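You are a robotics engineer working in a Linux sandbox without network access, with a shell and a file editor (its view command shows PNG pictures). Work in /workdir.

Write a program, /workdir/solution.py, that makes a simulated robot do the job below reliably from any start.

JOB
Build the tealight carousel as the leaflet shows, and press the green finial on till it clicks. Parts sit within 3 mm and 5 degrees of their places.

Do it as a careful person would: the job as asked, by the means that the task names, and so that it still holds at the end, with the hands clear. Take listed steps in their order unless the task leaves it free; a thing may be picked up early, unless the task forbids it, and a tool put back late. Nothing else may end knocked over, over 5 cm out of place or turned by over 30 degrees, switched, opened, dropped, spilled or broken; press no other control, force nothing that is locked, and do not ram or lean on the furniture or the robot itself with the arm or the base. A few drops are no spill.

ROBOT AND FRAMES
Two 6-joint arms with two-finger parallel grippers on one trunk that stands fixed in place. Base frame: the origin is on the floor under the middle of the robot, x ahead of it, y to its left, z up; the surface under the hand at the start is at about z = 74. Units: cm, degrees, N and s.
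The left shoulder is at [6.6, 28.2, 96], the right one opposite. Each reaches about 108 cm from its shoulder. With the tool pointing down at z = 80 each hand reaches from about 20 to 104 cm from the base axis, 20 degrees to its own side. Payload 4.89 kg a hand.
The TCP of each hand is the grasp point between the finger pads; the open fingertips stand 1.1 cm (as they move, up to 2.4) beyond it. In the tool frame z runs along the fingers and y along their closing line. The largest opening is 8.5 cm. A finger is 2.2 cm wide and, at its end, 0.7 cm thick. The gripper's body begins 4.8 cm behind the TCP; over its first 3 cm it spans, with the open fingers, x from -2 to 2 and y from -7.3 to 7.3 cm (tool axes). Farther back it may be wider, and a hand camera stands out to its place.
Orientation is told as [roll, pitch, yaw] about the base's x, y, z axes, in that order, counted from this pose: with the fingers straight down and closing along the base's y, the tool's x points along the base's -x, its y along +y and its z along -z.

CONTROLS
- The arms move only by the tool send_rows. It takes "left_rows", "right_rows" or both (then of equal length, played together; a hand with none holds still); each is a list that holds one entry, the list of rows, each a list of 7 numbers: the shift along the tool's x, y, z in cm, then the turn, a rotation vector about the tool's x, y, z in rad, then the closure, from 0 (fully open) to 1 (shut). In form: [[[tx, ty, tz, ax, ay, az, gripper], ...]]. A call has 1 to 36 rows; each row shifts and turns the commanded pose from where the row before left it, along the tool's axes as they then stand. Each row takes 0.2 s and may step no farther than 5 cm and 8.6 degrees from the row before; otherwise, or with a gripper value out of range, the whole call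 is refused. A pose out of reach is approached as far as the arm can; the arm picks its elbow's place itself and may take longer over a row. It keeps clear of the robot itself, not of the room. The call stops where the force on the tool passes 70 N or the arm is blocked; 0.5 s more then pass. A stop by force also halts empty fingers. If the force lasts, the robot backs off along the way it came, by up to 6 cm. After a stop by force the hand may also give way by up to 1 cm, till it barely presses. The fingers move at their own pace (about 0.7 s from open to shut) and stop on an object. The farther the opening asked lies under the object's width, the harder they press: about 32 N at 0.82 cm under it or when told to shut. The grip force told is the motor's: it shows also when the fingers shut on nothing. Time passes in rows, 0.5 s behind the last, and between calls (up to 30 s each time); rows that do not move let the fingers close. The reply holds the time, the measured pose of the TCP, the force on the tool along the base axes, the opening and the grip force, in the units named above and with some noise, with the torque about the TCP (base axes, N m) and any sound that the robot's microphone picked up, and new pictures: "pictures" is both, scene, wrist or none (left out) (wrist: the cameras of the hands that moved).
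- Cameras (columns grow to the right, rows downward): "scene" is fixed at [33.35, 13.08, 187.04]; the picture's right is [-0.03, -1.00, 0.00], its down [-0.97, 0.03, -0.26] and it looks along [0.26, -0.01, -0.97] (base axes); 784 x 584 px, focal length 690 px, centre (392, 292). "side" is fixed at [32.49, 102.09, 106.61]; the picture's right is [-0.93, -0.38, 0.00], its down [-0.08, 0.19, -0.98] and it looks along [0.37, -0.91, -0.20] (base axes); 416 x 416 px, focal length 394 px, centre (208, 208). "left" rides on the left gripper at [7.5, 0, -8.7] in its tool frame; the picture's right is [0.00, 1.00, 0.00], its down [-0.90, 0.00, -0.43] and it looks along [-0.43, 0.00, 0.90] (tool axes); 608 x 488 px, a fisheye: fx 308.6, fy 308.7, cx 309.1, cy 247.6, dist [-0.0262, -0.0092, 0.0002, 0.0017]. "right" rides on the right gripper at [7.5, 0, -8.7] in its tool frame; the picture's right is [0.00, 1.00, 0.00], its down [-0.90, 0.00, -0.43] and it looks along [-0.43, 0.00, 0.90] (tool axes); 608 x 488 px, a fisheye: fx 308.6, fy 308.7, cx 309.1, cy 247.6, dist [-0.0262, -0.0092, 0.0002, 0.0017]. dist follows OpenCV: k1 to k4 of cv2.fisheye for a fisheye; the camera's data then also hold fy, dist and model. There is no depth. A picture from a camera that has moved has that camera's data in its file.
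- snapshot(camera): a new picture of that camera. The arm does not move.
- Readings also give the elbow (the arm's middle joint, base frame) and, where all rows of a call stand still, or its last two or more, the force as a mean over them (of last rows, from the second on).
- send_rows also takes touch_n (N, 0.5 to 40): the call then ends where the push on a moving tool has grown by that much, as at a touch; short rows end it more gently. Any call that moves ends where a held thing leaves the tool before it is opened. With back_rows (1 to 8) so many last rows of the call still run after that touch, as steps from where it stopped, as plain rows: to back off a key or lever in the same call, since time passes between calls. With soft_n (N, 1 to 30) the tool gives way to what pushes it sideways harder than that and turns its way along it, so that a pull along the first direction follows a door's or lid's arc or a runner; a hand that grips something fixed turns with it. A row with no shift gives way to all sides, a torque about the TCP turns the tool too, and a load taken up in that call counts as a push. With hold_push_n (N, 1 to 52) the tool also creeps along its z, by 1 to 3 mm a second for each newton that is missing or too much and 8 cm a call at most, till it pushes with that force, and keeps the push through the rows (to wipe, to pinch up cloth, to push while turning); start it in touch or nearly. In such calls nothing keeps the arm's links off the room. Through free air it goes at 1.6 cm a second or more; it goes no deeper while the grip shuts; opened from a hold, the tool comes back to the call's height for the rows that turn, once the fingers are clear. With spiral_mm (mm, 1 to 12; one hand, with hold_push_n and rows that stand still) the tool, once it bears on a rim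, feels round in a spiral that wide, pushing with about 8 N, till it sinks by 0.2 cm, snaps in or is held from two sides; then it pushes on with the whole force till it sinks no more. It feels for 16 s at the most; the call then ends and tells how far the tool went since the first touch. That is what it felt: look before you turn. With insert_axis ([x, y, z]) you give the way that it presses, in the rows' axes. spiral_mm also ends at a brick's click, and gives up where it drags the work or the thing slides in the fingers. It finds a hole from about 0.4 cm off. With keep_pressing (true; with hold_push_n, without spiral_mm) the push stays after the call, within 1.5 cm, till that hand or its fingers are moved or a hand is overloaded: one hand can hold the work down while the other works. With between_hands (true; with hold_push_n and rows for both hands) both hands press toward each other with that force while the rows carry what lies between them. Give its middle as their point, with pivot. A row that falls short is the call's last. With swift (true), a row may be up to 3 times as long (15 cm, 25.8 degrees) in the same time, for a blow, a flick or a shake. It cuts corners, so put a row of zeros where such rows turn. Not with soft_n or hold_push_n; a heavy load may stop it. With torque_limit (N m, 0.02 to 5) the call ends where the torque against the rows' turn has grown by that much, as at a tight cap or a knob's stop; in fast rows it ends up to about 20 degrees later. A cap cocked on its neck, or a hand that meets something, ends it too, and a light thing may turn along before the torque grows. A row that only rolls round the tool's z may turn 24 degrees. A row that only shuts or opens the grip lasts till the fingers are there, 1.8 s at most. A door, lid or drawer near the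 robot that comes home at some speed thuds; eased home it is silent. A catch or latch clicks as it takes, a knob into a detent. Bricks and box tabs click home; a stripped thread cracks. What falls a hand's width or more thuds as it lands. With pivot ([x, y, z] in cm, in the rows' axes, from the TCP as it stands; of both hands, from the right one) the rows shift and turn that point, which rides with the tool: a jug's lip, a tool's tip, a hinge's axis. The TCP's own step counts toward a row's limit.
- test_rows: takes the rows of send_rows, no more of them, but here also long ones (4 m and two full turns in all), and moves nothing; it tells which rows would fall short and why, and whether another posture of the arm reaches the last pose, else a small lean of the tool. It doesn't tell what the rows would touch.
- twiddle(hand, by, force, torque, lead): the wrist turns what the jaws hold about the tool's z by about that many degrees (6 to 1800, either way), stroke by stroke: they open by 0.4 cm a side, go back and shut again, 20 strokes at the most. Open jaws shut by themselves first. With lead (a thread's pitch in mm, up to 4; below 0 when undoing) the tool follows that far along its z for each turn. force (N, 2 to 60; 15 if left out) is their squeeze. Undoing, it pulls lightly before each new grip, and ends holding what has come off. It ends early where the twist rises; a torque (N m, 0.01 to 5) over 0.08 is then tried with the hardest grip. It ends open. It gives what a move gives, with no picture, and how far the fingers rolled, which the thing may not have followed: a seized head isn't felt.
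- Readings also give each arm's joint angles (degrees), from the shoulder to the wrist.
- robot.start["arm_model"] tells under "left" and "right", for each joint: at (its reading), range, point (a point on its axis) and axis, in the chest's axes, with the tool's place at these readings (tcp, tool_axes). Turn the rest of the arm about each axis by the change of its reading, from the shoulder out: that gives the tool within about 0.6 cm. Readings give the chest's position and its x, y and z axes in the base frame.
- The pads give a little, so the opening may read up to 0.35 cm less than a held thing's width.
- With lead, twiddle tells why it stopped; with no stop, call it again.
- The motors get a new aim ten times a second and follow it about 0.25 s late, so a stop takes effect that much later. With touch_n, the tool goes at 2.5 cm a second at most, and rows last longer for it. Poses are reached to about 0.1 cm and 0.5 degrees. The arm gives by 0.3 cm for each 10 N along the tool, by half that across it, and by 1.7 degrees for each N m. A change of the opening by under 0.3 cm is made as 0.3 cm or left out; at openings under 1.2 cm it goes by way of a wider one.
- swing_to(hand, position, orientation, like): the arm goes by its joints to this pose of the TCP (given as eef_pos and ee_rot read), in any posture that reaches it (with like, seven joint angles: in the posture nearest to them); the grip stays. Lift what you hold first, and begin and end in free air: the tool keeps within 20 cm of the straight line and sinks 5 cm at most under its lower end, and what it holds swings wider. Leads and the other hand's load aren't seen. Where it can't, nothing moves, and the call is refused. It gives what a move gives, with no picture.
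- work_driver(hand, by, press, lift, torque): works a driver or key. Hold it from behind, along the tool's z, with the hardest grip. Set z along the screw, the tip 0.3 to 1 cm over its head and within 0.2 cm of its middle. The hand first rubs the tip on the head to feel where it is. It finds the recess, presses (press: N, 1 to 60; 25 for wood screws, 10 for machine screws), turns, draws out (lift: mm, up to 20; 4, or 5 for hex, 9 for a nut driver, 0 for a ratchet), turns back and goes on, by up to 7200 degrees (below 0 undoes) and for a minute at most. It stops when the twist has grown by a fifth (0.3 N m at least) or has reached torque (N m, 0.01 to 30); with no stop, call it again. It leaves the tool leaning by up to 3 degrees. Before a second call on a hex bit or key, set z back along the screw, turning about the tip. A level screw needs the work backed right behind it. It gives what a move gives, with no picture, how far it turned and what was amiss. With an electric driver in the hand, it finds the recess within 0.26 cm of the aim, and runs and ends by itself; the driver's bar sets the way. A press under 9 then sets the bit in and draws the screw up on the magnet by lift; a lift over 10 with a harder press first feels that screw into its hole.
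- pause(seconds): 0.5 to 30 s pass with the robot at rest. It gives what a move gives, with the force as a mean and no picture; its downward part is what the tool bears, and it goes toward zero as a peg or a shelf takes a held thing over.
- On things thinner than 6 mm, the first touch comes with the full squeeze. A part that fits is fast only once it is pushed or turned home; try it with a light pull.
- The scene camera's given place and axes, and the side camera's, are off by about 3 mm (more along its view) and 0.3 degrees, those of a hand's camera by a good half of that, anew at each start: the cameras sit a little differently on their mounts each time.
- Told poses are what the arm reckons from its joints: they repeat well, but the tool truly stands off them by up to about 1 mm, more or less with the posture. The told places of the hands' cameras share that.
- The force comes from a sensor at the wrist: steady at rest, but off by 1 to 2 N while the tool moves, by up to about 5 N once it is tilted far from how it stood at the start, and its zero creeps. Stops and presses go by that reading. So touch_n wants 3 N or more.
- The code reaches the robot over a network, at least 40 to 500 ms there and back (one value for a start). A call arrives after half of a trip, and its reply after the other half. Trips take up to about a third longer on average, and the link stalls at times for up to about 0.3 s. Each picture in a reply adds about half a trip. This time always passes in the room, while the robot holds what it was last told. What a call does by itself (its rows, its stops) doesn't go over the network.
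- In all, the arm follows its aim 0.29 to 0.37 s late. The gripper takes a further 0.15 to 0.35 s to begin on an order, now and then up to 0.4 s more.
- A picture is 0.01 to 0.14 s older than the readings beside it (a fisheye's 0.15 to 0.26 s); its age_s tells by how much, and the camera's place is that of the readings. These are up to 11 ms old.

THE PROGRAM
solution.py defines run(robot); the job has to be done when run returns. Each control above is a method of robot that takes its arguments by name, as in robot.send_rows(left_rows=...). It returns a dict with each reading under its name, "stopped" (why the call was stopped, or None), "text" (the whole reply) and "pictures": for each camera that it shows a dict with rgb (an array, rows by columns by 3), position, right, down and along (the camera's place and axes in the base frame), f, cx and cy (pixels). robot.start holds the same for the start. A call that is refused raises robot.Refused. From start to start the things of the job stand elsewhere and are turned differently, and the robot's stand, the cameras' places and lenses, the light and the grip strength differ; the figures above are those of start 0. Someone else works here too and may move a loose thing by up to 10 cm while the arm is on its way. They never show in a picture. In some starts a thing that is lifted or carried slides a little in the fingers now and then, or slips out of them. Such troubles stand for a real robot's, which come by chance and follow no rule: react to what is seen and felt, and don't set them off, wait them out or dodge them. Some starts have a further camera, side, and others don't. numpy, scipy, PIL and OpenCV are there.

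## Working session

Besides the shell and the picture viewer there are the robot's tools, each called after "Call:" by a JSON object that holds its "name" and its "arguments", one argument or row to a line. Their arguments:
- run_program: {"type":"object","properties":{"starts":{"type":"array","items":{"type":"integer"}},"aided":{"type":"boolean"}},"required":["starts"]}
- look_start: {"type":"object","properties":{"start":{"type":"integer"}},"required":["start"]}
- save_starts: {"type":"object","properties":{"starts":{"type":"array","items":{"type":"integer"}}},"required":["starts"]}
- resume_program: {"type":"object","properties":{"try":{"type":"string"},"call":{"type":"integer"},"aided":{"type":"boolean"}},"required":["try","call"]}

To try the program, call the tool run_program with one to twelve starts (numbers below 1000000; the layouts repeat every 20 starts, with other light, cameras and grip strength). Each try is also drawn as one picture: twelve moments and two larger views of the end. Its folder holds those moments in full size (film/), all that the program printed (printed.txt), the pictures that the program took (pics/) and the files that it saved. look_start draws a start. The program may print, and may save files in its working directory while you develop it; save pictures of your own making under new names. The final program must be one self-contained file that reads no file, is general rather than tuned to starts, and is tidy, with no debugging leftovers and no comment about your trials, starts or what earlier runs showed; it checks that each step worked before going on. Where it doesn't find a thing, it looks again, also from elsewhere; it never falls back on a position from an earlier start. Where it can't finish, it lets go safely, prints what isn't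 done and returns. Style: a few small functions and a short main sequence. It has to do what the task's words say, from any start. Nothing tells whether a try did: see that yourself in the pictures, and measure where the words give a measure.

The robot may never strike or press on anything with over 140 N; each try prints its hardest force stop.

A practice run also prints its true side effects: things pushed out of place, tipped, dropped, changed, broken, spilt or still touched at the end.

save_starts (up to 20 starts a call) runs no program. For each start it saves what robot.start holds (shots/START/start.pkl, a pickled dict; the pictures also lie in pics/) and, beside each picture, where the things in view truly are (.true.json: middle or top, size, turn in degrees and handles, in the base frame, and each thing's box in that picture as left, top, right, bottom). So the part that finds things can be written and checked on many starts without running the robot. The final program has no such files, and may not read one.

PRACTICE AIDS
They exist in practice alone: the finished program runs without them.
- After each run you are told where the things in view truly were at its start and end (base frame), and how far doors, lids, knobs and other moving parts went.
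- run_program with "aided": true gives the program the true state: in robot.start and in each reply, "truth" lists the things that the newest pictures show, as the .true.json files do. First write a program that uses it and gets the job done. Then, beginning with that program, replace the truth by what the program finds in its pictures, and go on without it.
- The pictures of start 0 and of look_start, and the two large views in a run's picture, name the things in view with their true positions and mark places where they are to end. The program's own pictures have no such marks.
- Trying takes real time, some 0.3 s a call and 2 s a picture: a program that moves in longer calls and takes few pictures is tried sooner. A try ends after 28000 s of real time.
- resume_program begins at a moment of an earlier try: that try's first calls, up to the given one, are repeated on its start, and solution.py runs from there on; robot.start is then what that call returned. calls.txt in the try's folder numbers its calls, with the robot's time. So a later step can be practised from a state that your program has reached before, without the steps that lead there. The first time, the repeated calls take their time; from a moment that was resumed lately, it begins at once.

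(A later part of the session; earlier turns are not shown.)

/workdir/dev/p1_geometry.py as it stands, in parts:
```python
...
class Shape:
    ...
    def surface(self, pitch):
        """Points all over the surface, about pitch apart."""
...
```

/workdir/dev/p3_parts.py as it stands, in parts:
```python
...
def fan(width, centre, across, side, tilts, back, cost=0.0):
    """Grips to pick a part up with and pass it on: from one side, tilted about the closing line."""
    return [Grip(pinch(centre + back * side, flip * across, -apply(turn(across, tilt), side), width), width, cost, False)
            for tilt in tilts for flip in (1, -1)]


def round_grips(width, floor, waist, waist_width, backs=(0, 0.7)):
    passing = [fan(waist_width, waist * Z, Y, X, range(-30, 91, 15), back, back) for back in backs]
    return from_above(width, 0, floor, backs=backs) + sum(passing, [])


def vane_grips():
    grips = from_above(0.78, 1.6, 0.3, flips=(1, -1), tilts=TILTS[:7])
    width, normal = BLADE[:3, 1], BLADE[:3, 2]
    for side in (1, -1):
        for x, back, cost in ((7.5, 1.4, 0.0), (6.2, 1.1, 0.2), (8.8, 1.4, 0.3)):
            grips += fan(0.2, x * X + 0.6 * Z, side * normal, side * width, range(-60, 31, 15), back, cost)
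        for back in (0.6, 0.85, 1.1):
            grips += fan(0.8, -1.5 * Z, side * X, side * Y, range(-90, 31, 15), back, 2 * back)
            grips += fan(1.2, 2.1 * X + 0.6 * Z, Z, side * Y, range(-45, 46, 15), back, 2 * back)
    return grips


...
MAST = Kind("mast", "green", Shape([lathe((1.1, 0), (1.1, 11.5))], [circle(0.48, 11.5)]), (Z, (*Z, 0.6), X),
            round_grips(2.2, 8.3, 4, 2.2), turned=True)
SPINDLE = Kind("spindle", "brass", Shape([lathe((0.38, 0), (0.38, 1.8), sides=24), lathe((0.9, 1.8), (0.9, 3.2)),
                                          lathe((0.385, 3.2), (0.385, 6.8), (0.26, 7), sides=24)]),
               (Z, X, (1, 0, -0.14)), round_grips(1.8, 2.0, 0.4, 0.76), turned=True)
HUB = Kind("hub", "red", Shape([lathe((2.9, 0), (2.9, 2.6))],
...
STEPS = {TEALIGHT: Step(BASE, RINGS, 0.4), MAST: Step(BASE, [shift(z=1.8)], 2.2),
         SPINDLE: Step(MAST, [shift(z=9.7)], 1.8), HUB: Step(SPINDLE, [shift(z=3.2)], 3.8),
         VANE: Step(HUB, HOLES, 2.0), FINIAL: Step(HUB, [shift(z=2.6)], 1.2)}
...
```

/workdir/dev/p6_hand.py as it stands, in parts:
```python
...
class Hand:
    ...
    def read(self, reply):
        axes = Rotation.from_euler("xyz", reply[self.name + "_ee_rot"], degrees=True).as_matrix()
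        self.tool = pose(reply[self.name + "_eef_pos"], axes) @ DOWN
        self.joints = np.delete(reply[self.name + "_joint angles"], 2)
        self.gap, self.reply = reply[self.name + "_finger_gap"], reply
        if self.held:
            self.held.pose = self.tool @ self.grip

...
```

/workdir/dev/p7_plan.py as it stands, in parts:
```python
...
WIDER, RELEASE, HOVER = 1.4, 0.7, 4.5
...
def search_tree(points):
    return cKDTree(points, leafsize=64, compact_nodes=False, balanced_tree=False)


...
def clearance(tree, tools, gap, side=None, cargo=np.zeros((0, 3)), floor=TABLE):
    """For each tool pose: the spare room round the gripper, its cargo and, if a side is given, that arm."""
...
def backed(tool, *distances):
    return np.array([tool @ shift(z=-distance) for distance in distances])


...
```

```bash
cd /workdir; cat dev/p6_hand.py dev/p7_plan.py
```

```text
from p5_find import *


# ---------------------------------------------------------------- the hands and what is known of the room

BALLS = {r: Shape([lathe((0.4, -0.92), (0.92, -0.4), (0.92, 0.4), (0.4, 0.92), sides=10) * r]) for r in set(BALL_RADII)}


class Trouble(Exception):
    """A step that did not work, and is to be tried again from a new look."""


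class Hand:
    """One arm. grip is the pose of the held thing in the tool's frame, and width its width between the pads."""

    def __init__(self, robot, name):
        self.robot, self.name, self.side = robot, name, SIDES[name]
        self.held, self.grip, self.width, self.opening = None, None, None, OPEN
        self.camera, self.calibrations = CAMERA, []
        self.home = shift(33, 58 * self.side, 106) @ DOWN
        self.read(robot.start)

    def read(self, reply):
        axes = Rotation.from_euler("xyz", reply[self.name + "_ee_rot"], degrees=True).as_matrix()
        self.tool = pose(reply[self.name + "_eef_pos"], axes) @ DOWN
        self.joints = np.delete(reply[self.name + "_joint angles"], 2)
        self.gap, self.reply = reply[self.name + "_finger_gap"], reply
        if self.held:
            self.held.pose = self.tool @ self.grip

    def follow(self, poses, pictures="none", **options):
        """Takes the tool through the poses, a row for each; False if it was stopped on the way."""
        closure = float(np.clip(1 - self.opening / OPEN, 0, 1))
        for first in range(0, len(poses), 36):
            way = [self.tool, *poses[first:first + 36]]
            rows = [[*map(float, untwist(inv(a) @ b)), closure] for a, b in zip(way, way[1:])]
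            self.read(self.robot.send_rows(**{self.name + "_rows": [rows]}, pictures=pictures, **options))
            if self.reply["stopped"]:
                return False
        return True

    def line(self, goal, step, **options):
        return self.follow(between(self.tool, goal, step, min(7.5, 4 * step)), **options)

    def move(self, goal, step, **options):
        if not self.line(goal, step, **options):
            raise Trouble(f"the {self.name} hand was stopped: {self.reply['stopped']}")

    def set_opening(self, opening):
        self.opening = min(opening, OPEN)
        self.follow([self.tool])

    def squeeze(self, kind, width):
        """Shuts on a part, lightly on a tealight's thin cup, and tells whether the fingers met it."""
        self.set_opening(width - (0.35 if kind is TEALIGHT else 0.9))
        return max(self.opening + 0.1, width - 0.4) < self.gap < width + 0.25 or self.gap < width < 0.3

    def hold(self, part, T, width):
        self.held, self.grip, self.width, part.pose = part, inv(self.tool) @ T, width, T

    def actual_grip(self):
        tool = inv(self.grip)
        final = self.width == self.held.kind.grips[0].width and tool[2, 2] < -0.6
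        return Grip(tool, self.width, 0, final)

    def figures(self):
        """The posed shapes of the gripper and of the arm."""
        balls = zip(BALL_RADII, arm_at(self.side, self.joints)[1][0])
        return [(shape, self.tool) for shape in gripper(round(max(self.gap, 0), 1))] + [
            (BALLS[radius], pose(centre)) for radius, centre in balls]

    def view(self, picture, screens=()):
        """A picture of the hand's camera. Open fingers in it tell how the camera sits on its mount."""
        view = View(picture, self.tool @ self.camera, [], self)
        if self.gap > OPEN - 0.1 and len(self.calibrations) < 9:
            view.camera = self.tool @ CAMERA
            fit = refine([view], open_pads(), self.tool, view.camera, (0.2, 0.2, 0.3, 0.1, 0.1, 0.1), (), (12, 8, 5, 3, 2, 2))
            if fit.score > 0.6:
                self.calibrations.append(untwist(inv(CAMERA) @ inv(fit.pose) @ view.camera))
                self.camera = CAMERA @ twist(np.median(self.calibrations, 0))
        view.camera, view.screens = self.tool @ self.camera, self.figures()[:2] + list(screens)
        return view


class Cell:
    """The robot and the things around it."""

    def __init__(self, robot):
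        self.robot, self.things, self.scene_error = robot, [], np.eye(4)
        self.hands = [Hand(robot, name) for name in SIDES]
        for hand in self.hands:
            hand.view(robot.start["pictures"][hand.name])

    def other(self, hand):
        return self.hands[hand is self.hands[0]]

    def find(self, kind):
        return next((thing for thing in self.things if thing.kind is kind), None)

    def without(self, *left_out):
        return [thing for thing in self.things if thing not in left_out]

    def built(self, kind):
        return [thing for thing in self.things if thing.kind is kind and thing.host]

    def relocate(self, thing, T):
        """Notes a thing's new pose; what has been built onto it goes along."""
        change = T @ inv(thing.pose)
        for part in self.things:
            if part.stands_on(thing):
                part.pose = change @ part.pose

    def seats(self, kind):
        """The poses in which a part of this kind may still be put in."""
        host, poses = self.find(STEPS[kind].host), []
        for seat in host.pose @ np.array(STEPS[kind].seats):
            if all(norm(part.pose[:3, 3] - seat[:3, 3]) > 0.9 for part in self.built(kind)):
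                in_step = turn(Z, heading(self.find(BASE).pose) - heading(seat)) if kind.turned else np.eye(4)
                poses += list(seat @ in_step @ kind.spins[::2 if kind is HUB else 1])
        return np.array(poses)

    def look(self, hand):
        hand.follow([hand.tool] * 2, pictures="wrist")
        return hand.view(hand.reply["pictures"][hand.name], self.other(hand).figures())

    def overview(self):
        picture = self.robot.snapshot(camera="scene")["pictures"]["scene"]
        axes = Rotation.from_matrix(np.c_[picture["right"], picture["down"], picture["along"]]).as_matrix()
        return View(picture, self.scene_error @ pose(picture["position"], axes), sum((hand.figures() for hand in self.hands), []))
from p6_hand import *


# ---------------------------------------------------------------- planning

Plan = namedtuple("Plan", "cost hand grip pose")
NO_PLAN = Plan(np.inf, None, None, None)
WIDER, RELEASE, HOVER = 1.4, 0.7, 4.5
SETTING_DOWN = 7.0


def obstacles(things, *figures):
    """A search tree of points on the things and figures, and on the far right of the table, where others work."""
    clouds = [apply(thing.pose, thing.kind.shape.surface(np.clip(thing.kind.shape.radius / 25, 0.25, 1))) for thing in things]
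    clouds += [apply(T, shape.surface(1.5 if shape in BALLS.values() else 0.6)) for shape, T in figures]
    return search_tree(np.vstack(clouds + [CLUTTER.surface(1.2)]))


def search_tree(points):
    return cKDTree(points, leafsize=64, compact_nodes=False, balanced_tree=False)


@functools.cache
def gripper_points(gap):
    """Points on the gripper, each with the room that it is to be left."""
    clouds = [shape.surface(pitch) for shape, pitch in zip(gripper(gap), (0.45, 1.3, 1.3))]
    return np.vstack(clouds), np.repeat((0.15, 0.8, 0.9), [len(points) for points in clouds])


def clearance(tree, tools, gap, side=None, cargo=np.zeros((0, 3)), floor=TABLE):
    """For each tool pose: the spare room round the gripper, its cargo and, if a side is given, that arm."""
    points, margins = gripper_points(round(max(gap, 0), 1))
    groups = [(apply(tools, np.vstack([points, cargo])), np.r_[margins, np.zeros(len(cargo))])]
    if side:
        groups.append((arm_at(side, np.nan_to_num(joints_for(side, tools)))[1], BALL_RADII + 0.5))
    room = np.full(len(tools), 3.0)
    for points, margins in groups:
        distance = tree.query(points, distance_upper_bound=3 + margins.max())[0]
        distance = np.minimum(distance, np.minimum(points[..., 2] - floor, WALL - points[..., 0]))
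        room = np.minimum(room, (distance - margins).min(1))
    return room


def crowding(room):
    """The cost of so little spare room."""
    return np.inf if room < 0 else 3 * max(0, 0.8 - room) ** 2 + 0.1 * (3 - room)


def backed(tool, *distances):
    return np.array([tool @ shift(z=-distance) for distance in distances])


def raised(tool, *heights):
    return np.array([shift(z=height) @ tool for height in heights])


def strain(hand, ways):
    """For each way (a few tool poses): a cost for the wrist's travel and the arm's stretch; inf if out of reach."""
    joints = joints_for(hand.side, ways).reshape(len(ways), -1, 6)
    travel = np.abs(joints[:, 0] - hand.joints) @ (0.006, 0, 0, 0.002, 0.002, 0.003)
    near_limits = np.maximum(0, np.maximum(LIMITS[:, 0] + 22 - joints, joints - LIMITS[:, 1] + 22)).sum(2).max(1)
    reachable = np.isfinite(joints).all((1, 2)) & (np.ptp(joints[..., 5], axis=1) < 90)
    return np.where(reachable, travel + near_limits / 15, np.inf)


def cheapest(costs, complete, patience):
    """The best plan: complete(index) makes the plan of one option, which costs at least costs[index].

    Once there is a plan, the search ends after so many options in a row that are no better.
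    """
    best, idle = NO_PLAN, 0
    for index in np.argsort(costs):
        if costs[index] + 0.2 >= best.cost or idle > patience:
            break
        plan = complete(index)
        best, idle = (plan, 0) if plan.cost < best.cost else (best, idle + (best.cost < np.inf))
    return best


def plan_placing(cell, tree, hand, kind, grip, chosen=None):
    """The seat at which this hand best puts in a part that it holds by this grip, or the one chosen before."""
    seats, depth = cell.seats(kind), STEPS[kind].depth
    ways = np.array([raised(seat @ grip.tool, 0, depth / 2, depth + 1, depth + 5) for seat in seats])
    costs = strain(hand, ways)
    if chosen is not None:
        costs += 2 * np.abs(seats - chosen).sum((1, 2)).clip(0, 2)

    def complete(index):
        room = clearance(tree, ways[index], grip.width + RELEASE, hand.side)
        return Plan(costs[index] + (crowding(room[2]) if room.min() > -0.1 else np.inf), hand, grip, seats[index])

    return cheapest(costs, complete, 6)


def plan_meeting(cell, tree, giver, first, second):
    """Where the part is best held for two grips at once: low over the table, and away from the carousel."""
    left, right = (first, second)[::giver.side]
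    up, across = -unit(left.tool[:3, 2] + right.tool[:3, 2]), unit(right.tool[:3, 2] - left.tool[:3, 2])
    level = inv(pose((first.tool[:3, 3] + second.tool[:3, 3]) / 2, np.c_[np.cross(across, up), across, up]))
    options = np.array(list(itertools.product((42, 50, 58), (-20, -10, 0, 10, 20), (83, 88, 96, 104), (0, -25))))
    poses = np.array([pose(option[:3]) @ turn(Y, option[3]) @ level for option in options])
    costs = (options[:, 2] - 83) / 12 + np.abs(options[:, 3]) / 80
    costs += np.maximum(0, 24 - norm(options[:, :2] - cell.find(BASE).middle[:2])) / 10
    sides = [(hand, grip, poses[:, None] @ backed(grip.tool, 0, HOVER)) for hand, grip in ((giver, first), (cell.other(giver), second))]
    costs += sum(strain(hand, ways) for hand, _, ways in sides) / 2

    def complete(index):
        room = min(clearance(tree, ways[index], grip.width + WIDER, hand.side).min() for hand, grip, ways in sides)
        return Plan(costs[index] + crowding(room - 2), cell.other(giver), second, poses[index])

    return cheapest(costs, complete, 6)


def plan_handover(cell, tree, giver, kind, first, placing):
    """The grip by which the other hand best takes a part over to put it in, and the part's pose for that."""
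    seconds = [(number, grip._replace(tool=spin @ grip.tool)) for number, grip in enumerate(kind.grips) if grip.final
               for spin in kind.spins[::2]]
    apart = np.array([angle(first.tool[:3, 2], grip.tool[:3, 2]) for _, grip in seconds])
    costs = np.where(np.abs(apart - 92) < 45, [grip.cost for _, grip in seconds] + ((apart - 85) / 50) ** 2, np.inf)
    holding = search_tree(np.vstack([apply(tool, gripper_points(round(first.width + extra, 1))[0]) for extra, tool in
                                     zip((0, RELEASE, RELEASE), backed(first.tool, 0, 0, 2))]))

    def complete(index):
        number, second = seconds[index]
        cost = costs[index] + placing(cell.other(giver), number)
        if cost < np.inf:
            cost += crowding(clearance(holding, backed(second.tool, 0, 1.5, 4), second.width + WIDER, floor=-np.inf).min())
        meeting = plan_meeting(cell, tree, giver, first, second) if cost < np.inf else NO_PLAN
        return meeting._replace(cost=cost + meeting.cost / 4)

    return cheapest(costs, complete, 3)


def placing_costs(cell, tree, kind):
    """What it costs a hand to put a part in by each of its kind's grips, worked out when first asked for."""
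    return functools.cache(lambda hand, number: plan_placing(cell, tree, hand, kind, kind.grips[number]).cost)


def plan_pick(cell, part):
    """The hand and the grip to pick a part up with, so that it can be put in, if need be by the other hand."""
    kind, tree = part.kind, obstacles(cell.without(part))
    level = turn(Z, np.degrees(np.arctan2(part.pose[2, 1], part.pose[2, 0])) * kind.turned * (abs(part.pose[2, 2]) < 0.97))
    options = [(hand, number, grip._replace(tool=level @ spin @ grip.tool)) for number, grip in enumerate(kind.grips)
               for spin in kind.spins for hand in cell.hands if (part.pose @ level @ spin @ grip.tool)[2, 2] < -0.45]
    tools = part.pose @ np.array([grip.tool for _, _, grip in options])
    ways = np.concatenate([tools[:, None] @ backed(np.eye(4), 0, 1, 2.5, HOVER), (shift(z=4) @ tools)[:, None]], 1)
    costs = (angle(tools[:, :3, 2], -Z) / 45) ** 2 + [grip.cost + 2.5 * (not grip.final) for _, _, grip in options]
    costs += np.where([hand is cell.hands[0] for hand, _, _ in options], *[strain(hand, ways) for hand in cell.hands])
    placing = placing_costs(cell, tree, kind)

    @functools.cache
    def onward(hand, number):
        grip = kind.grips[number]
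        if grip.final and placing(hand, number) < np.inf:
            return placing(hand, number)
        return 2.5 * grip.final + min(plan_handover(cell, tree, hand, kind, grip, placing).cost, SETTING_DOWN)

    def complete(index):
        hand, number, grip = options[index]
        cost = crowding(clearance(tree, ways[index, :1], grip.width).min())
        cost += crowding(clearance(tree, ways[index], grip.width + WIDER, hand.side).min()) if cost < np.inf else 0
        return Plan(costs[index] + cost + (onward(hand, number) if cost < np.inf else 0), hand, grip, part.pose)

    return cheapest(costs + 0.5, complete, 60 if kind.turned else 12)


def plan_setting_down(cell, tree, hand, grip):
    """A free spot within easy reach, and a way for the held part to rest there."""
    kind = hand.held.kind
    rests = [rest for rest in kind.rests if apply(rest, kind.shape.corners)[:, 2].min() < 0.1]
    rests = np.array([rest @ spin for rest in rests[::3] for spin in kind.spins if (rest @ spin @ grip.tool)[2, 2] < -0.45]
                     + [rest @ spin for rest in rests if abs(rest[2, 2]) > 0.99 for spin in kind.spins])
    spots = np.array(list(itertools.product(range(40, 66, 4), range(-28, 33, 4), [TABLE])))
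    roomy = np.minimum(tree.query(spots + Z)[0], 13) - np.abs(spots[:, 1]) / 20
    poses = np.concatenate([pose(spot) @ rests for spot in spots[np.argsort(-roomy)[:3]]])
    ways = np.array([raised(T @ grip.tool, 0.1, 2, 5) for T in poses])
    costs = strain(hand, ways) + (angle(ways[:, 0, :3, 2], -Z) / 45) ** 2 + np.repeat((0, 0.2, 0.4), len(rests))
    costs += 5 * (poses[:, 2, 2] < -0.5)

    def complete(index):
        room = clearance(tree, ways[index], grip.width + RELEASE, hand.side).min()
        return Plan(costs[index] + crowding(room + 0.1), hand, grip, poses[index])

    return cheapest(costs, complete, 6)


def plan_view(cell, point, distance, earlier=()):
    """An empty hand and a tool pose whose camera shows the point, from another side than the earlier views."""
    tree, hands = obstacles(cell.things), [hand for hand in cell.hands if not hand.held]
    options = [(hand, pose(point) @ turn(Y, -tilt) @ turn(Z, yaw) @ DOWN @ shift(z=-distance - extra))
               for hand in hands for tilt in (0, 20, 40) for yaw in range(0, 360, 30) for extra in (0, 6)]
    tools = np.array([tool for _, tool in options])
    sights = (tools @ CAMERA)[:, :3, 3] - point
    costs = np.concatenate([strain(hand, tools[:len(tools) // len(hands), None]) for hand in hands])
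    costs += (angle(sights, Z) / 50) ** 2 + (angle(tools[:, :3, 2], -Z) / 50) ** 2 + (norm(sights) - distance) / 15
    for view in earlier:
        costs += 3 * np.maximum(0, 1 - angle(sights, view.eye - point) / 45) + [hand is not view.hand for hand, _ in options]

    def complete(index):
        hand, tool = options[index]
        return Plan(costs[index] + crowding(clearance(tree, tool[None], OPEN, hand.side)[0] - 1.5), hand, None, tool)

    return cheapest(costs, complete, 12)


def rows_along(side, waypoints):
    """Tool poses a row apart on the way through these joint angles, slower near both ends."""
    fine = np.vstack([np.linspace(a, b, 60) for a, b in zip(waypoints, waypoints[1:])])
    tools = arm_at(side, fine)[0]
    turns = Rotation.from_matrix(tools[:-1, :3, :3].swapaxes(1, 2) @ tools[1:, :3, :3]).magnitude()
    progress = np.r_[0, np.cumsum(np.maximum(norm(np.diff(tools[:, :3, 3], axis=0)) / 3.5, np.degrees(turns) / 6.5))]
    speeds = np.minimum(1, 0.4 * np.minimum(np.arange(1, int(progress[-1]) + 4), np.arange(int(progress[-1]) + 3, 0, -1)))
    marks = np.r_[0, np.cumsum(speeds)] * progress[-1] / speeds.sum()
    return arm_at(side, np.stack([np.interp(marks, progress, column) for column in fine.T], 1))[0]


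def detours(hand, goal):
    """Joint angles from the tool to the goal: straight on, then over ever higher ways, then by way of anywhere."""
    start, end = hand.joints, joints_for(hand.side, goal)[0]
    yield start, end
    for rise, back in itertools.product((0, 5, 10, 16, 24, 34), (0, 10)):
        vias, top = [], max(hand.tool[2, 3], goal[2, 3]) + rise
        for joints, tool in ((start, hand.tool), (end, goal)):
            behind = joints_for(hand.side, tool @ shift(z=-back))[0]
            behind = behind if np.abs(behind - joints).max() < 60 else joints
            lever = norm(tool[:2, 3] - arm_frame(hand.side, 0.0)[0][:2]) - WRIST
            lift = np.degrees(max(0, top - arm_at(hand.side, behind)[0][0, 2, 3]) / max(lever, 25))
            vias.append([behind, behind - lift * np.array([0, 1, 0, 1, 0, 0])])
        yield start, *vias[0], *vias[1][::-1], end
    for offset in np.random.default_rng(0).normal(0, 18, (40, 6)):
        yield start, np.clip((start + end) / 2 + offset, *(LIMITS + (5, -5)).T), end


def plan_route(cell, hand, goal):
    """Tool poses to the goal that keep clear of everything; near the ends the room may be as tight as there."""
    if np.isnan(joints_for(hand.side, goal)).any():
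        raise Trouble(f"the {hand.name} hand does not reach its goal")
    tree = obstacles(cell.without(hand.held), *cell.other(hand).figures())
    cargo = apply(hand.grip, hand.held.kind.shape.surface(0.6)) if hand.held else np.zeros((0, 3))
    for waypoints in detours(hand, goal):
        tools = rows_along(hand.side, waypoints)
        room = clearance(tree, tools, max(hand.gap, hand.opening), hand.side, cargo)
        needed = np.min([room[end] + 0.15 * norm(tools[:, :3, 3] - tools[end, :3, 3]) for end in (0, -1)], 0)
        if np.all(room > np.minimum(needed, 2.5) - 0.2):
            return [*(hand.tool @ inv(tools[0]) @ tools[1:2]), *tools[2:-1], goal]
    raise Trouble(f"the {hand.name} hand has no free way")
```

```bash
cd /workdir; cat dev/p8_job.py dev/dbg.py dev/tp.py dev/t3.py dev/vw.py
```

```text
from p7_plan import *
from dbg import log


# ---------------------------------------------------------------- moving and looking

def travel(cell, hand, goal):
    way = untwist(inv(hand.tool) @ goal)
    if norm(way[:3]) < 1.5 and norm(way[3:]) < 0.1:
        hand.move(goal, 1.0)
    elif not hand.follow(plan_route(cell, hand, goal)):
        raise Trouble(f"the {hand.name} hand was stopped: {hand.reply['stopped']}")


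def park(cell, *hands):
    for hand in hands:
        if norm(hand.tool[:3, 3] - hand.home[:3, 3]) > 2:
            travel(cell, hand, hand.home)


def look_at(cell, point, distance=11.0, earlier=()):
    plan = plan_view(cell, point, distance, earlier)
    if not plan.hand:
        raise Trouble("no hand gets a view")
    park(cell, cell.other(plan.hand))
    plan.hand.opening = OPEN
    travel(cell, plan.hand, plan.pose)
    return cell.look(plan.hand)


def survey(cell):
    """Finds everything that is neither held nor built in anew, with the arms out of the fixed camera's way."""
    park(cell, *cell.hands)
    view, base = cell.overview(), cell.find(BASE)
    kept = [thing for thing in cell.things if thing.host or thing is base or any(thing is hand.held for hand in cell.hands)]
    for seen in search(view, BASE, 1, []) if base else ():
        if norm(seen.middle - base.middle) > 1:
            cell.relocate(base, seen.pose @ turn(Z, 90 * round((heading(base.pose) - heading(seen.pose)) / 90)))
    for kind, count in STOCK.items():
        missing = count - sum(thing.kind is kind for thing in kept)
        kept += search(view, kind, missing, kept) or [thing for thing in cell.things if thing.kind is kind
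                                                       and thing not in kept and kind not in STEPS]
    cell.things = kept
    log("survey", view, cell.things)


def locate(cell, thing, distance=11.0):
    """Looks at a thing from close by, from more sides if it does not simply rest on the table."""
    kind, others = thing.kind, [other for other in cell.things if not other.stands_on(thing)]
    views = [look_at(cell, thing.middle, distance)]
    fit = identify(views, kind, resting_poses(kind, thing.middle), 3, FLAT, others)
    log("locate", views[0], fit, kind)
    if 0.3 < fit.score < 0.75 and kind in STEPS:
        middle = apply(fit.pose, kind.shape.middle)
        views.append(look_at(cell, middle, distance, views))
        poses = [*resting_poses(kind, middle), *tumbled_poses(kind, middle + 0.7 * Z)]
        fit = identify(views, kind, poses, 2, FREE, others, 10)
        log("tumbled", views[-1], fit, kind)
    if fit.score < 0.55:
        raise Trouble(f"the {kind.name} is not where it was seen")
    if kind in SYMMETRY and fit.pose[2, 2] > 0.9:
        turns = round((heading(thing.pose) - heading(fit.pose)) / SYMMETRY[kind])
        fit = Fit(fit.score, fit.pose @ turn(Z, SYMMETRY[kind] * turns))
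    cell.relocate(thing, fit.pose)
    return views[-1]


def update_neighbours(cell, view, part):
    for thing in cell.without(part):
        if not thing.host and thing.kind is not LEAFLET and norm(thing.middle - part.middle) < thing.kind.shape.radius + 11:
            fit = judge([view], thing.kind, thing.pose, pose(thing.middle), (0.5, 0.5, 0.04, 0.5, 0.5, 3),
                        cell.without(thing), (10, 7, 4, 3, 2))
            log("neighbour", None, fit, thing.kind, thing.pose)
            if fit.score > 0.65:
                cell.relocate(thing, fit.pose)


def measure(cell, view, thing, doubt):
    """Refines the pose of a thing that is where it is thought to be, give or take a little."""
    others = cell.without(thing)
    fit = judge([view], thing.kind, thing.pose, pose(thing.pose[:3, 3]), doubt, others)
    if fit.score < 0.7:
        poses = [thing.pose @ turn(Z, yaw) for yaw in ([0] if thing.kind.turned else (-20, -10, 0, 10, 20))]
        guess = match(view, view.evidence(thing.kind, others), thing.kind.marks, poses, 1.5)[0].pose
        fit = max(fit, judge([view], thing.kind, guess, pose(guess[:3, 3]), doubt, others), key=lambda fit: fit.score)
    log("measure", view, fit, thing.kind, thing.pose)
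    if fit.score < 0.55:
        raise Trouble(f"the {thing.kind.name} is not where it was")
    cell.relocate(thing, fit.pose)


def measure_held(cell, view, hand):
    """Finds how the part sits in the fingers: it may have slid along the pads or turned between them."""
    part, others = hand.held, cell.without(hand.held)
    frame, doubt = hand.tool @ shift(z=fingertip(hand.width) - 1.07), (0.15, 0.04, 0.15, 1, 3, 1)
    fit = judge([view], part.kind, part.pose, frame, doubt, others)
    if fit.score < 0.75:
        slides = [frame @ shift(x, 0, z) @ turn(Y, tilt) @ inv(frame) @ part.pose
                  for x in np.arange(-1.2, 1.3, 0.3) for z in np.arange(-0.9, 1.9, 0.3) for tilt in range(-48, 49, 8)]
        evidence = view.evidence(part.kind, others)
        for guess in match(view, evidence, part.kind.marks, slides)[:6]:
            other = judge([view], part.kind, guess.pose, frame, (0.3, 0.04, 0.3, 1, 6, 1), others)
            fit = other if other.score > fit.score + 0.03 else fit
    log("held", view, fit, part.kind, part.pose, hand.tool)
    if fit.score < 0.5:
        raise Trouble(f"the {part.kind.name} does not show in the fingers")
    hand.hold(part, fit.pose, hand.width)


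# ---------------------------------------------------------------- handling

def pick(cell, kind):
    loose = [thing for thing in cell.things if thing.kind is kind and not thing.host]
    if not loose:
        raise Trouble(f"no loose {kind.name} is in sight")
    part = min(loose, key=lambda thing: norm(thing.middle - cell.find(BASE).middle))
    update_neighbours(cell, locate(cell, part), part)
    _, hand, grip, _ = plan = plan_pick(cell, part)
    if not hand:
        raise Trouble(f"the {kind.name} cannot be reached")
    log("pick", None, plan)
    park(cell, cell.other(hand))
    hand.opening = min(grip.width + WIDER, OPEN)
    travel(cell, hand, part.pose @ grip.tool @ shift(z=-HOVER))
    measure(cell, cell.look(hand), part, (0.5, 0.5, 0.05, 1, 1, 3))
    take(hand, part, grip)
    hand.move(shift(z=4) @ hand.tool, 0.6)
    return hand


def take(hand, part, grip):
    """Closes in on a part from just behind its grip, feeling the way, and shuts the fingers on it."""
    goal = part.pose @ grip.tool
    hand.move(goal @ shift(z=-HOVER + 1), 1.0)
    if not (hand.line(goal, 0.4, touch_n=5) or norm(hand.tool[:3, 3] - goal[:3, 3]) < 0.3) or not hand.squeeze(part.kind, grip.width):
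        log("missed", None, hand)
        hand.set_opening(grip.width + WIDER)
        hand.line(hand.tool @ shift(z=-HOVER), 1.0)
        raise Trouble(f"the {hand.name} hand did not get hold of the {part.kind.name}")
    log("taken", None, hand, goal)
    hand.hold(part, hand.tool @ inv(grip.tool), grip.width)


def let_go(hand, retreat):
    hand.held = None
    hand.set_opening(max(hand.width + RELEASE, 1.4))
    hand.move(retreat, 0.8)


def hand_over(cell, giver, plan):
    part, taker = giver.held, plan.hand
    travel(cell, giver, plan.pose @ inv(giver.grip))
    measure_held(cell, cell.look(giver), giver)
    taker.opening = min(plan.grip.width + WIDER, OPEN)
    travel(cell, taker, part.pose @ plan.grip.tool @ shift(z=-HOVER))
    measure(cell, cell.look(taker), part, (0.12, 0.12, 0.12, 1, 1, 1))
    take(taker, part, plan.grip)
    let_go(giver, giver.tool @ shift(z=-HOVER))
    park(cell, giver)


def set_down(cell, hand):
    plan = plan_setting_down(cell, obstacles(cell.without(hand.held)), hand, hand.actual_grip())
    if not plan.hand:
        raise Trouble(f"there is no room to set the {hand.held.kind.name} down")
    goal = plan.pose @ inv(hand.grip)
    travel(cell, hand, shift(z=3) @ goal)
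    hand.line(shift(z=0.05) @ goal, 0.25, touch_n=4)
    let_go(hand, shift(z=HOVER) @ hand.tool)


def line_up(cell, hand):
    """Brings the held part over its seat, measuring both on the way down, and returns the seat."""
    part, step = hand.held, STEPS[hand.held.kind]
    host, seat = cell.find(step.host), None
    for height in (4.0, 1.2, None):
        plan = plan_placing(cell, obstacles(cell.without(part)), hand, part.kind, hand.actual_grip(), seat)
        if not plan.hand:
            raise Trouble(f"the {part.kind.name} sits badly in the fingers")
        seat = plan.pose
        if height:
            travel(cell, hand, seat @ shift(z=step.depth + height) @ inv(hand.grip))
            view = cell.look(hand)
            measure_held(cell, view, hand)
            measure(cell, view, host, (0.3, 0.3, 0.03, 0.1, 0.1, 3) if host.kind is BASE else (0.3, 0.3, 0.04, 1, 1, 8))
    return seat


def put_in(cell, hand):
    part, step = hand.held, STEPS[hand.held.kind]
    seat = line_up(cell, hand)

    def tool_at(height):
        return seat @ shift(z=height) @ inv(hand.grip)

    hand.move(tool_at(step.depth + 0.8), 0.2)
    hand.move(tool_at(step.depth + 0.25), 0.1)
    log("rim", None, hand, tool_at(step.depth + 0.25))
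    if hand.line(tool_at(max(step.depth - 0.5, 0)), 0.08, touch_n=4):
        hand.line(tool_at(-0.4), 0.2, touch_n=4)
    log("in", None, hand, inv(seat) @ part.pose)
    if part.kind is FINIAL:
        hand.follow([hand.tool] * 15, hold_push_n=45)
        log("press", None, hand, inv(seat) @ part.pose)
    part.host = cell.find(step.host)
    let_go(hand, shift(z=HOVER) @ hand.tool)
    view = cell.look(hand)
    measure(cell, view, part, (0.2, 0.2, 0.2, 2, 2, 3))
    log("seated", None, inv(seat) @ part.pose)


def install(cell, kind):
    """One go at one part: it is picked up, passed on or laid out anew as need be, and put in."""
    for _ in range(5):
        hand = next((hand for hand in cell.hands if hand.held), None) or pick(cell, kind)
        tree, grip = obstacles(cell.without(hand.held)), hand.actual_grip()
        if grip.final and plan_placing(cell, tree, hand, kind, grip).hand:
            return put_in(cell, hand)
        plan = plan_handover(cell, tree, hand, kind, grip, placing_costs(cell, tree, kind))
        log("handover", None, plan)
        if plan.cost < SETTING_DOWN + 1:
            hand_over(cell, hand, plan)
        else:
            set_down(cell, hand)
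    raise Trouble(f"no good grip on the {kind.name}")


def run(robot):
    cell = Cell(robot)
    survey(cell)
    base = cell.find(BASE)
    seen = base.pose
    locate(cell, base, 14)
    cell.scene_error = pose(base.pose[:3, 3] - seen[:3, 3])
    for thing in cell.without(base):
        thing.pose = cell.scene_error @ thing.pose
    for kind in STEPS:
        while len(cell.built(kind)) < STOCK[kind]:
            install(cell, kind)
    park(cell, *cell.hands)
"""debug log: compact lines into log.txt, overlay crops into ov/, views into views/"""
from p7_plan import *
import os, pickle, time
np.set_printoptions(precision=2,suppress=True,linewidth=200)
N=[0]; T0=time.process_time()
def six(T): v=untwist(T); v[3:]=np.degrees(v[3:]); return ' '.join(f'{x:.2f}' for x in v[:3])+' | '+' '.join(f'{x:.1f}' for x in v[3:])
def where(T): return f'({T[0,3]:.2f} {T[1,3]:.2f} {T[2,3]:.2f}) yaw {heading(T):.1f} tilt {angle(T[:3,2],Z):.1f}'
def crop(view,shape,T,label):
    c=view.project(apply(T,shape.middle)); half=int(np.clip(1.5*shape.radius*view.scale(apply(T,shape.middle)),50,240)); k=400/(2*half)
    im=cv2.warpAffine(view.lens['rgb'],np.c_[k*np.eye(2),200-k*c],(400,400),flags=cv2.INTER_CUBIC)
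    for p in view.outline(shape,T,[])[1]: cv2.circle(im,tuple(int(x) for x in np.round((p-c)*k+200)),1,(0,0,255),-1)
    cv2.putText(im,label,(3,14),0,.5,(255,0,0),1); return im
def log(tag,view,*a):
    N[0]+=1; n=N[0]; os.makedirs('ov',exist_ok=True); t=f'{n} {tag}'
    for x in a:
        if isinstance(x,Hand): t+=f" {x.name} t={x.reply['clock']} gap {x.gap} f {x.reply[x.name+'_finger_force']} F {x.reply[x.name+'_force']} stop={str(x.reply['stopped'])[:70]}"+''.join(' SOUND '+l for l in x.reply['text'].split('\n') if 'sound' in l.lower() or 'click' in l.lower())
    if tag=='survey':
        im=cv2.resize(view.lens['rgb'],None,fx=2,fy=2)
        for th in a[0]:
            for p in view.outline(th.kind.shape,th.pose,[])[1]: cv2.circle(im,(int(2*p[0]+1),int(2*p[1]+1)),0,(0,0,255),-1)
        cv2.imwrite(f'ov/{n:03d}.png',im[...,::-1]); t+=' '+str({k.name[:3]:sum(th.kind is k for th in a[0]) for k in STOCK if sum(th.kind is k for th in a[0])!=STOCK[k]})
    elif a and isinstance(a[0],Fit):
        fit,kind=a[:2]; t+=f' {kind.name} {fit.score:.2f} '
        if tag=='held': t+='d '+six(inv(a[3]@shift(z=1.3))@fit.pose@inv(a[2])@a[3]@shift(z=1.3))
        elif tag!='neighbour' or fit.score>.65: t+=where(fit.pose)+(f' d {apply(fit.pose,kind.shape.middle)-apply(a[2],kind.shape.middle)}' if len(a)>2 else '')
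        if view: cv2.imwrite(f'ov/{n:03d}.png',crop(view,kind.shape,fit.pose,t[:45])[...,::-1])
    elif a and isinstance(a[0],Plan):
        p=a[0]; t+=f' {p.cost:.1f}'+(f' {p.hand.name} w {p.grip.width} final {p.grip.final} tilt {angle((p.pose@p.grip.tool)[:3,2],-Z):.0f} in-part {angle(p.grip.tool[:3,2],-Z):.0f} at {p.pose[:3,3].round(0)}' if p.hand else '')
    elif tag in ('taken','rim'): t+=' err '+six(inv(a[1])@a[0].tool)
    else: t+=' '+' '.join(six(x) if isinstance(x,np.ndarray) and x.shape==(4,4) else '' if isinstance(x,Hand) else str(x) for x in a)
    if view is not None:
        import sys; cell=sys._getframe(1).f_locals.get('cell')
        pickle.dump(dict(lens={k:v for k,v in view.lens.items()},camera=view.camera,hand=view.hand and view.hand.name,
            hands=[(h.name,h.tool,h.gap,h.joints,h.grip,h.width,h.held and cell.things.index(h.held)) for h in cell.hands],
            things=[(th.kind.name,th.pose,th.host and cell.things.index(th.host)) for th in cell.things]),open(f'ov/{n:03d}.pkl','wb'))
    with open('log.txt','a') as f: f.write(t+'\n')
"""offline planner check on the scene-derived layouts"""
from p7_plan import *
from tv import cam, screens
import pickle, sys, time, os
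np.set_printoptions(precision=1,suppress=True,linewidth=200)
class Fake:
    def __init__(s,d): s.start=d
def layout(s):
    d=pickle.load(open(f'../shots/{s}/start.pkl','rb')); cell=Cell(Fake(d))
    f=f'/tmp/lay{s}.pkl'
    if not os.path.exists(f):
        p=d['pictures']['scene']; v=View(p,cam(p),screens(d)); th=[]
        for k,n in STOCK.items(): th+=search(v,k,n,th)
        pickle.dump([(t.kind.name,t.pose) for t in th],open(f,'wb'))
    K={k.name:k for k in STOCK}
    cell.things=[Thing(K[n],T) for n,T in pickle.load(open(f,'rb'))]
    for h in cell.hands: h.tool=h.home; h.joints=joints_for(h.side,h.home)[0]
    return cell
if __name__=='__main__':
  for s in map(int,sys.argv[1:]):
    cell=layout(s); line=f'{s}:'; t0=time.time()
    for kind in STEPS:
        if not cell.find(kind): cell.things.append(Thing(kind,shift(40,-5,74))); line+=' (fake)'
        line+=' '+kind.name[:3]
        for part in [t for t in cell.things if t.kind is kind]:
            p=plan_pick(cell,part); tree=obstacles(cell.without(part))
            if p.hand is None: line+=f' NONE{part.middle}'; seat=cell.seats(kind)[0]
            else:
                tilt=angle((part.pose@p.grip.tool)[:3,2],-Z)
                line+=f' {p.hand.name[0]}{p.cost:.0f}/{tilt:.0f}'+('' if p.grip.width==kind.grips[0].width or p.grip.width==.2 else 'p')
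                q=plan_placing(cell,tree,p.hand,kind,p.grip) if p.grip.final else NO_PLAN
                if q.hand is None:
                    h=plan_handover(cell,tree,p.hand,kind,p.grip,placing_costs(cell,tree,kind)); line+="h" if h.cost<8 else "DOWN"; q=plan_placing(cell,tree,h.hand,kind,h.grip) if h.hand else Plan(0,None,kind.grips[0],cell.seats(kind)[0])
                seat=q.pose; t=angle((seat@q.grip.tool)[:3,2],-Z)
                if t>3: line+=f'>{t:.0f}'
            part.pose=seat; part.host=cell.find(STEPS[kind].host)
    print(line,f'{time.time()-t0:.0f}s',[len(h.calibrations) for h in cell.hands],flush=True)
from p8_job import *
for k in STEPS:
    tree=search_tree(k.shape.surface(.15)); bad=[]
    for i,g in enumerate(k.grips):
        r=clearance(tree,backed(g.tool,0,.5,1,2,3,4.5),g.width+WIDER,floor=-99).min()
        if r<0.15: bad.append((i,round(float(r),2),g.width,g.tool[:3,2].round(1).tolist()))
    print(k.name,len(k.grips),len(bad),bad[:12])
import numpy as np, cv2, pickle
def proj(pic, P):
    P = np.asarray(P, float); d = P - np.array(pic['position'], float)
    x, y, z = d @ np.array(pic['right']), d @ np.array(pic['down']), d @ np.array(pic['along'])
    if 'dist' not in pic:
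        return np.stack([pic['cx'] + pic['f'] * x / z, pic['cy'] + pic['f'] * y / z], -1)
    r = np.hypot(x, y) + 1e-12; t = np.arctan2(r, z); k = pic['dist']; t2 = t * t
    s = t * (1 + t2 * (k[0] + t2 * (k[1] + t2 * (k[2] + t2 * k[3])))) / r
    return np.stack([pic['cx'] + pic['f'] * s * x, pic['cy'] + pic['fy'] * s * y], -1)
def plane(pic, o, u, v, w, h):
    """picture of a plane: origin o at centre, u,v = per pixel steps"""
    X, Y = np.meshgrid(np.arange(w) - w / 2, np.arange(h) - h / 2)
    P = np.array(o) + X[..., None] * np.array(u) + Y[..., None] * np.array(v)
    q = proj(pic, P).astype(np.float32)
    return cv2.remap(pic['rgb'], q[..., 0], q[..., 1], cv2.INTER_CUBIC)
def crop(pic, P, half=60, k=4):
    q = proj(pic, P); im = cv2.getRectSubPix(pic['rgb'], (2*half+1, 2*half+1), (float(round(q[0])), float(round(q[1]))))
    return cv2.resize(im, None, fx=k, fy=k, interpolation=cv2.INTER_CUBIC)
def grid(ims, n):
    h = max(i.shape[0] for i in ims); w = max(i.shape[1] for i in ims)
    out = np.zeros((h * ((len(ims) + n - 1) // n), w * n, 3), np.uint8)
    for k, i in enumerate(ims): out[(k // n) * h:(k // n) * h + i.shape[0], (k % n) * w:(k % n) * w + i.shape[1]] = i
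    return out
def save(name, im): cv2.imwrite('/workdir/v/' + name, np.ascontiguousarray(im[..., ::-1]))
```

View /workdir/start0/pics/000_scene.png

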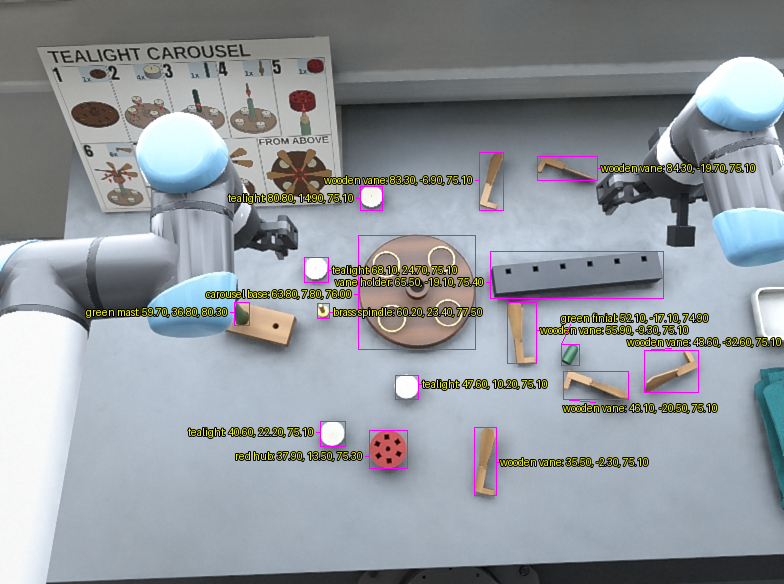

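```bash
cd /workdir/dev; python - <<'E'
import re
s=open('p3_parts.py').read()
s=s.replace("round_grips(2.2, 8.3, 4, 2.2)","round_grips(2.2, 8.3, 1.6, 2.2)")
s=s.replace("round_grips(1.8, 2.0, 0.4, 0.76)","round_grips(1.8, 2.0, 0.2, 0.76)")
open('p3_parts.py','w').write(s)
E
cat > t3.py <<'E'
from p8_job import *
for k in STEPS:
    tree=search_tree(k.shape.surface(.15)); bad=[]
    for i,g in enumerate(k.grips):
        r=clearance(tree,backed(g.tool,0,.5,1,2,3,4.5),g.width+WIDER,floor=-99).min()
        if r<0.15: bad.append((i,round(float(r),2),g.width,g.tool[:3,2].round(1).tolist(),g.tool[:3,3].round(1).tolist()))
    print(k.name,len(k.grips),len(bad))
    for b in bad: print('   ',b)
E
python t3.py
```

```text
tealight 27 0
mast 49 0
spindle 49 2
    (13, 0.09, 0.76, [-0.9, -0.0, -0.5], [1.2, 0.0, 0.9])
    (14, 0.09, 0.76, [-0.9, -0.0, -0.5], [1.2, 0.0, 0.9])
hub 27 0
vane 290 40
    (28, -0.05, 0.2, [-0.9, -0.4, -0.3], [7.3, 1.5, 1.5])
    (29, -0.05, 0.2, [-0.9, -0.4, -0.3], [7.3, 1.5, 1.5])
    (30, -0.0, 0.2, [-0.7, -0.6, -0.4], [7.1, 1.8, 1.6])
    (31, -0.0, 0.2, [-0.7, -0.6, -0.4], [7.1, 1.8, 1.6])
    (62, 0.13, 0.8, [-0.0, -0.7, 0.7], [0.0, 1.5, -2.4])
    (63, 0.13, 0.8, [-0.0, -0.7, 0.7], [0.0, 1.5, -2.4])
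    (64, 0.06, 0.8, [-0.0, -0.9, 0.5], [0.0, 1.8, -2.2])
    (65, 0.06, 0.8, [-0.0, -0.9, 0.5], [0.0, 1.8, -2.2])
    (66, 0.15, 0.8, [-0.0, -1.0, 0.3], [0.0, 1.9, -1.8])
    (67, 0.15, 0.8, [-0.0, -1.0, 0.3], [0.0, 1.9, -1.8])
    (74, -0.18, 1.2, [-0.7, -0.7, -0.0], [3.0, 1.5, 0.6])
    (75, -0.18, 1.2, [-0.7, -0.7, -0.0], [3.0, 1.5, 0.6])
    (86, 0.12, 1.2, [0.7, -0.7, -0.0], [1.2, 1.5, 0.6])
    (87, 0.12, 1.2, [0.7, -0.7, -0.0], [1.2, 1.5, 0.6])
    (96, 0.1, 0.8, [-0.0, -0.9, 0.5], [0.0, 2.0, -2.2])
    (97, 0.1, 0.8, [-0.0, -0.9, 0.5], [0.0, 2.0, -2.2])
    (106, -0.11, 1.2, [-0.7, -0.7, -0.0], [3.0, 1.8, 0.6])
    (107, -0.11, 1.2, [-0.7, -0.7, -0.0], [3.0, 1.8, 0.6])
    (138, 0.03, 1.2, [-0.7, -0.7, -0.0], [3.0, 2.0, 0.6])
    (139, 0.03, 1.2, [-0.7, -0.7, -0.0], [3.0, 2.0, 0.6])
    (166, -0.05, 0.2, [-0.9, 0.4, 0.3], [7.3, -1.5, -0.3])
    (167, -0.05, 0.2, [-0.9, 0.4, 0.3], [7.3, -1.5, -0.3])
    (168, -0.0, 0.2, [-0.7, 0.6, 0.4], [7.1, -1.8, -0.4])
    (169, -0.0, 0.2, [-0.7, 0.6, 0.4], [7.1, -1.8, -0.4])
    (200, 0.13, 0.8, [-0.0, 0.7, 0.7], [0.0, -1.5, -2.4])
    (201, 0.13, 0.8, [-0.0, 0.7, 0.7], [0.0, -1.5, -2.4])
    (202, 0.06, 0.8, [-0.0, 0.9, 0.5], [0.0, -1.8, -2.2])
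    (203, 0.06, 0.8, [-0.0, 0.9, 0.5], [0.0, -1.8, -2.2])
    (204, 0.15, 0.8, [-0.0, 1.0, 0.3], [0.0, -1.9, -1.8])
    (205, 0.15, 0.8, [-0.0, 1.0, 0.3], [0.0, -1.9, -1.8])
    (212, 0.12, 1.2, [0.7, 0.7, -0.0], [1.2, -1.5, 0.6])
    (213, 0.12, 1.2, [0.7, 0.7, -0.0], [1.2, -1.5, 0.6])
    (224, -0.18, 1.2, [-0.7, 0.7, -0.0], [3.0, -1.5, 0.6])
    (225, -0.18, 1.2, [-0.7, 0.7, -0.0], [3.0, -1.5, 0.6])
    (234, 0.1, 0.8, [-0.0, 0.9, 0.5], [0.0, -2.0, -2.2])
    (235, 0.1, 0.8, [-0.0, 0.9, 0.5], [0.0, -2.0, -2.2])
    (256, -0.11, 1.2, [-0.7, 0.7, -0.0], [3.0, -1.8, 0.6])
    (257, -0.11, 1.2, [-0.7, 0.7, -0.0], [3.0, -1.8, 0.6])
    (288, 0.03, 1.2, [-0.7, 0.7, -0.0], [3.0, -2.0, 0.6])
    (289, 0.03, 1.2, [-0.7, 0.7, -0.0], [3.0, -2.0, 0.6])
finial 49 0
```

```bash
cd /workdir/dev; python - <<'E'
s=open('p3_parts.py').read()
s=s.replace("(6.2, 1.1, 0.2)","(6.7, 1.3, 0.2)").replace("fan(0.8, -1.5 * Z,","fan(0.8, -1.6 * Z,").replace("range(-45, 46, 15), back, 2 * back)","range(-30, 31, 15), back, 2 * back)")
open('p3_parts.py','w').write(s)
E
python t3.py; cat ../solution.py
```

```text
tealight 27 0
mast 49 0
spindle 49 2
    (13, 0.09, 0.76, [-0.9, -0.0, -0.5], [1.2, 0.0, 0.9])
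    (14, 0.09, 0.76, [-0.9, -0.0, -0.5], [1.2, 0.0, 0.9])
hub 27 0
vane 266 4
    (28, 0.04, 0.2, [-0.9, -0.4, -0.3], [7.8, 1.7, 1.6])
    (29, 0.04, 0.2, [-0.9, -0.4, -0.3], [7.8, 1.7, 1.6])
    (154, 0.04, 0.2, [-0.9, 0.4, 0.3], [7.8, -1.7, -0.4])
    (155, 0.04, 0.2, [-0.9, 0.4, 0.3], [7.8, -1.7, -0.4])
finial 49 0
import sys; sys.path.insert(0, '/workdir/dev')
from p8_job import *
```

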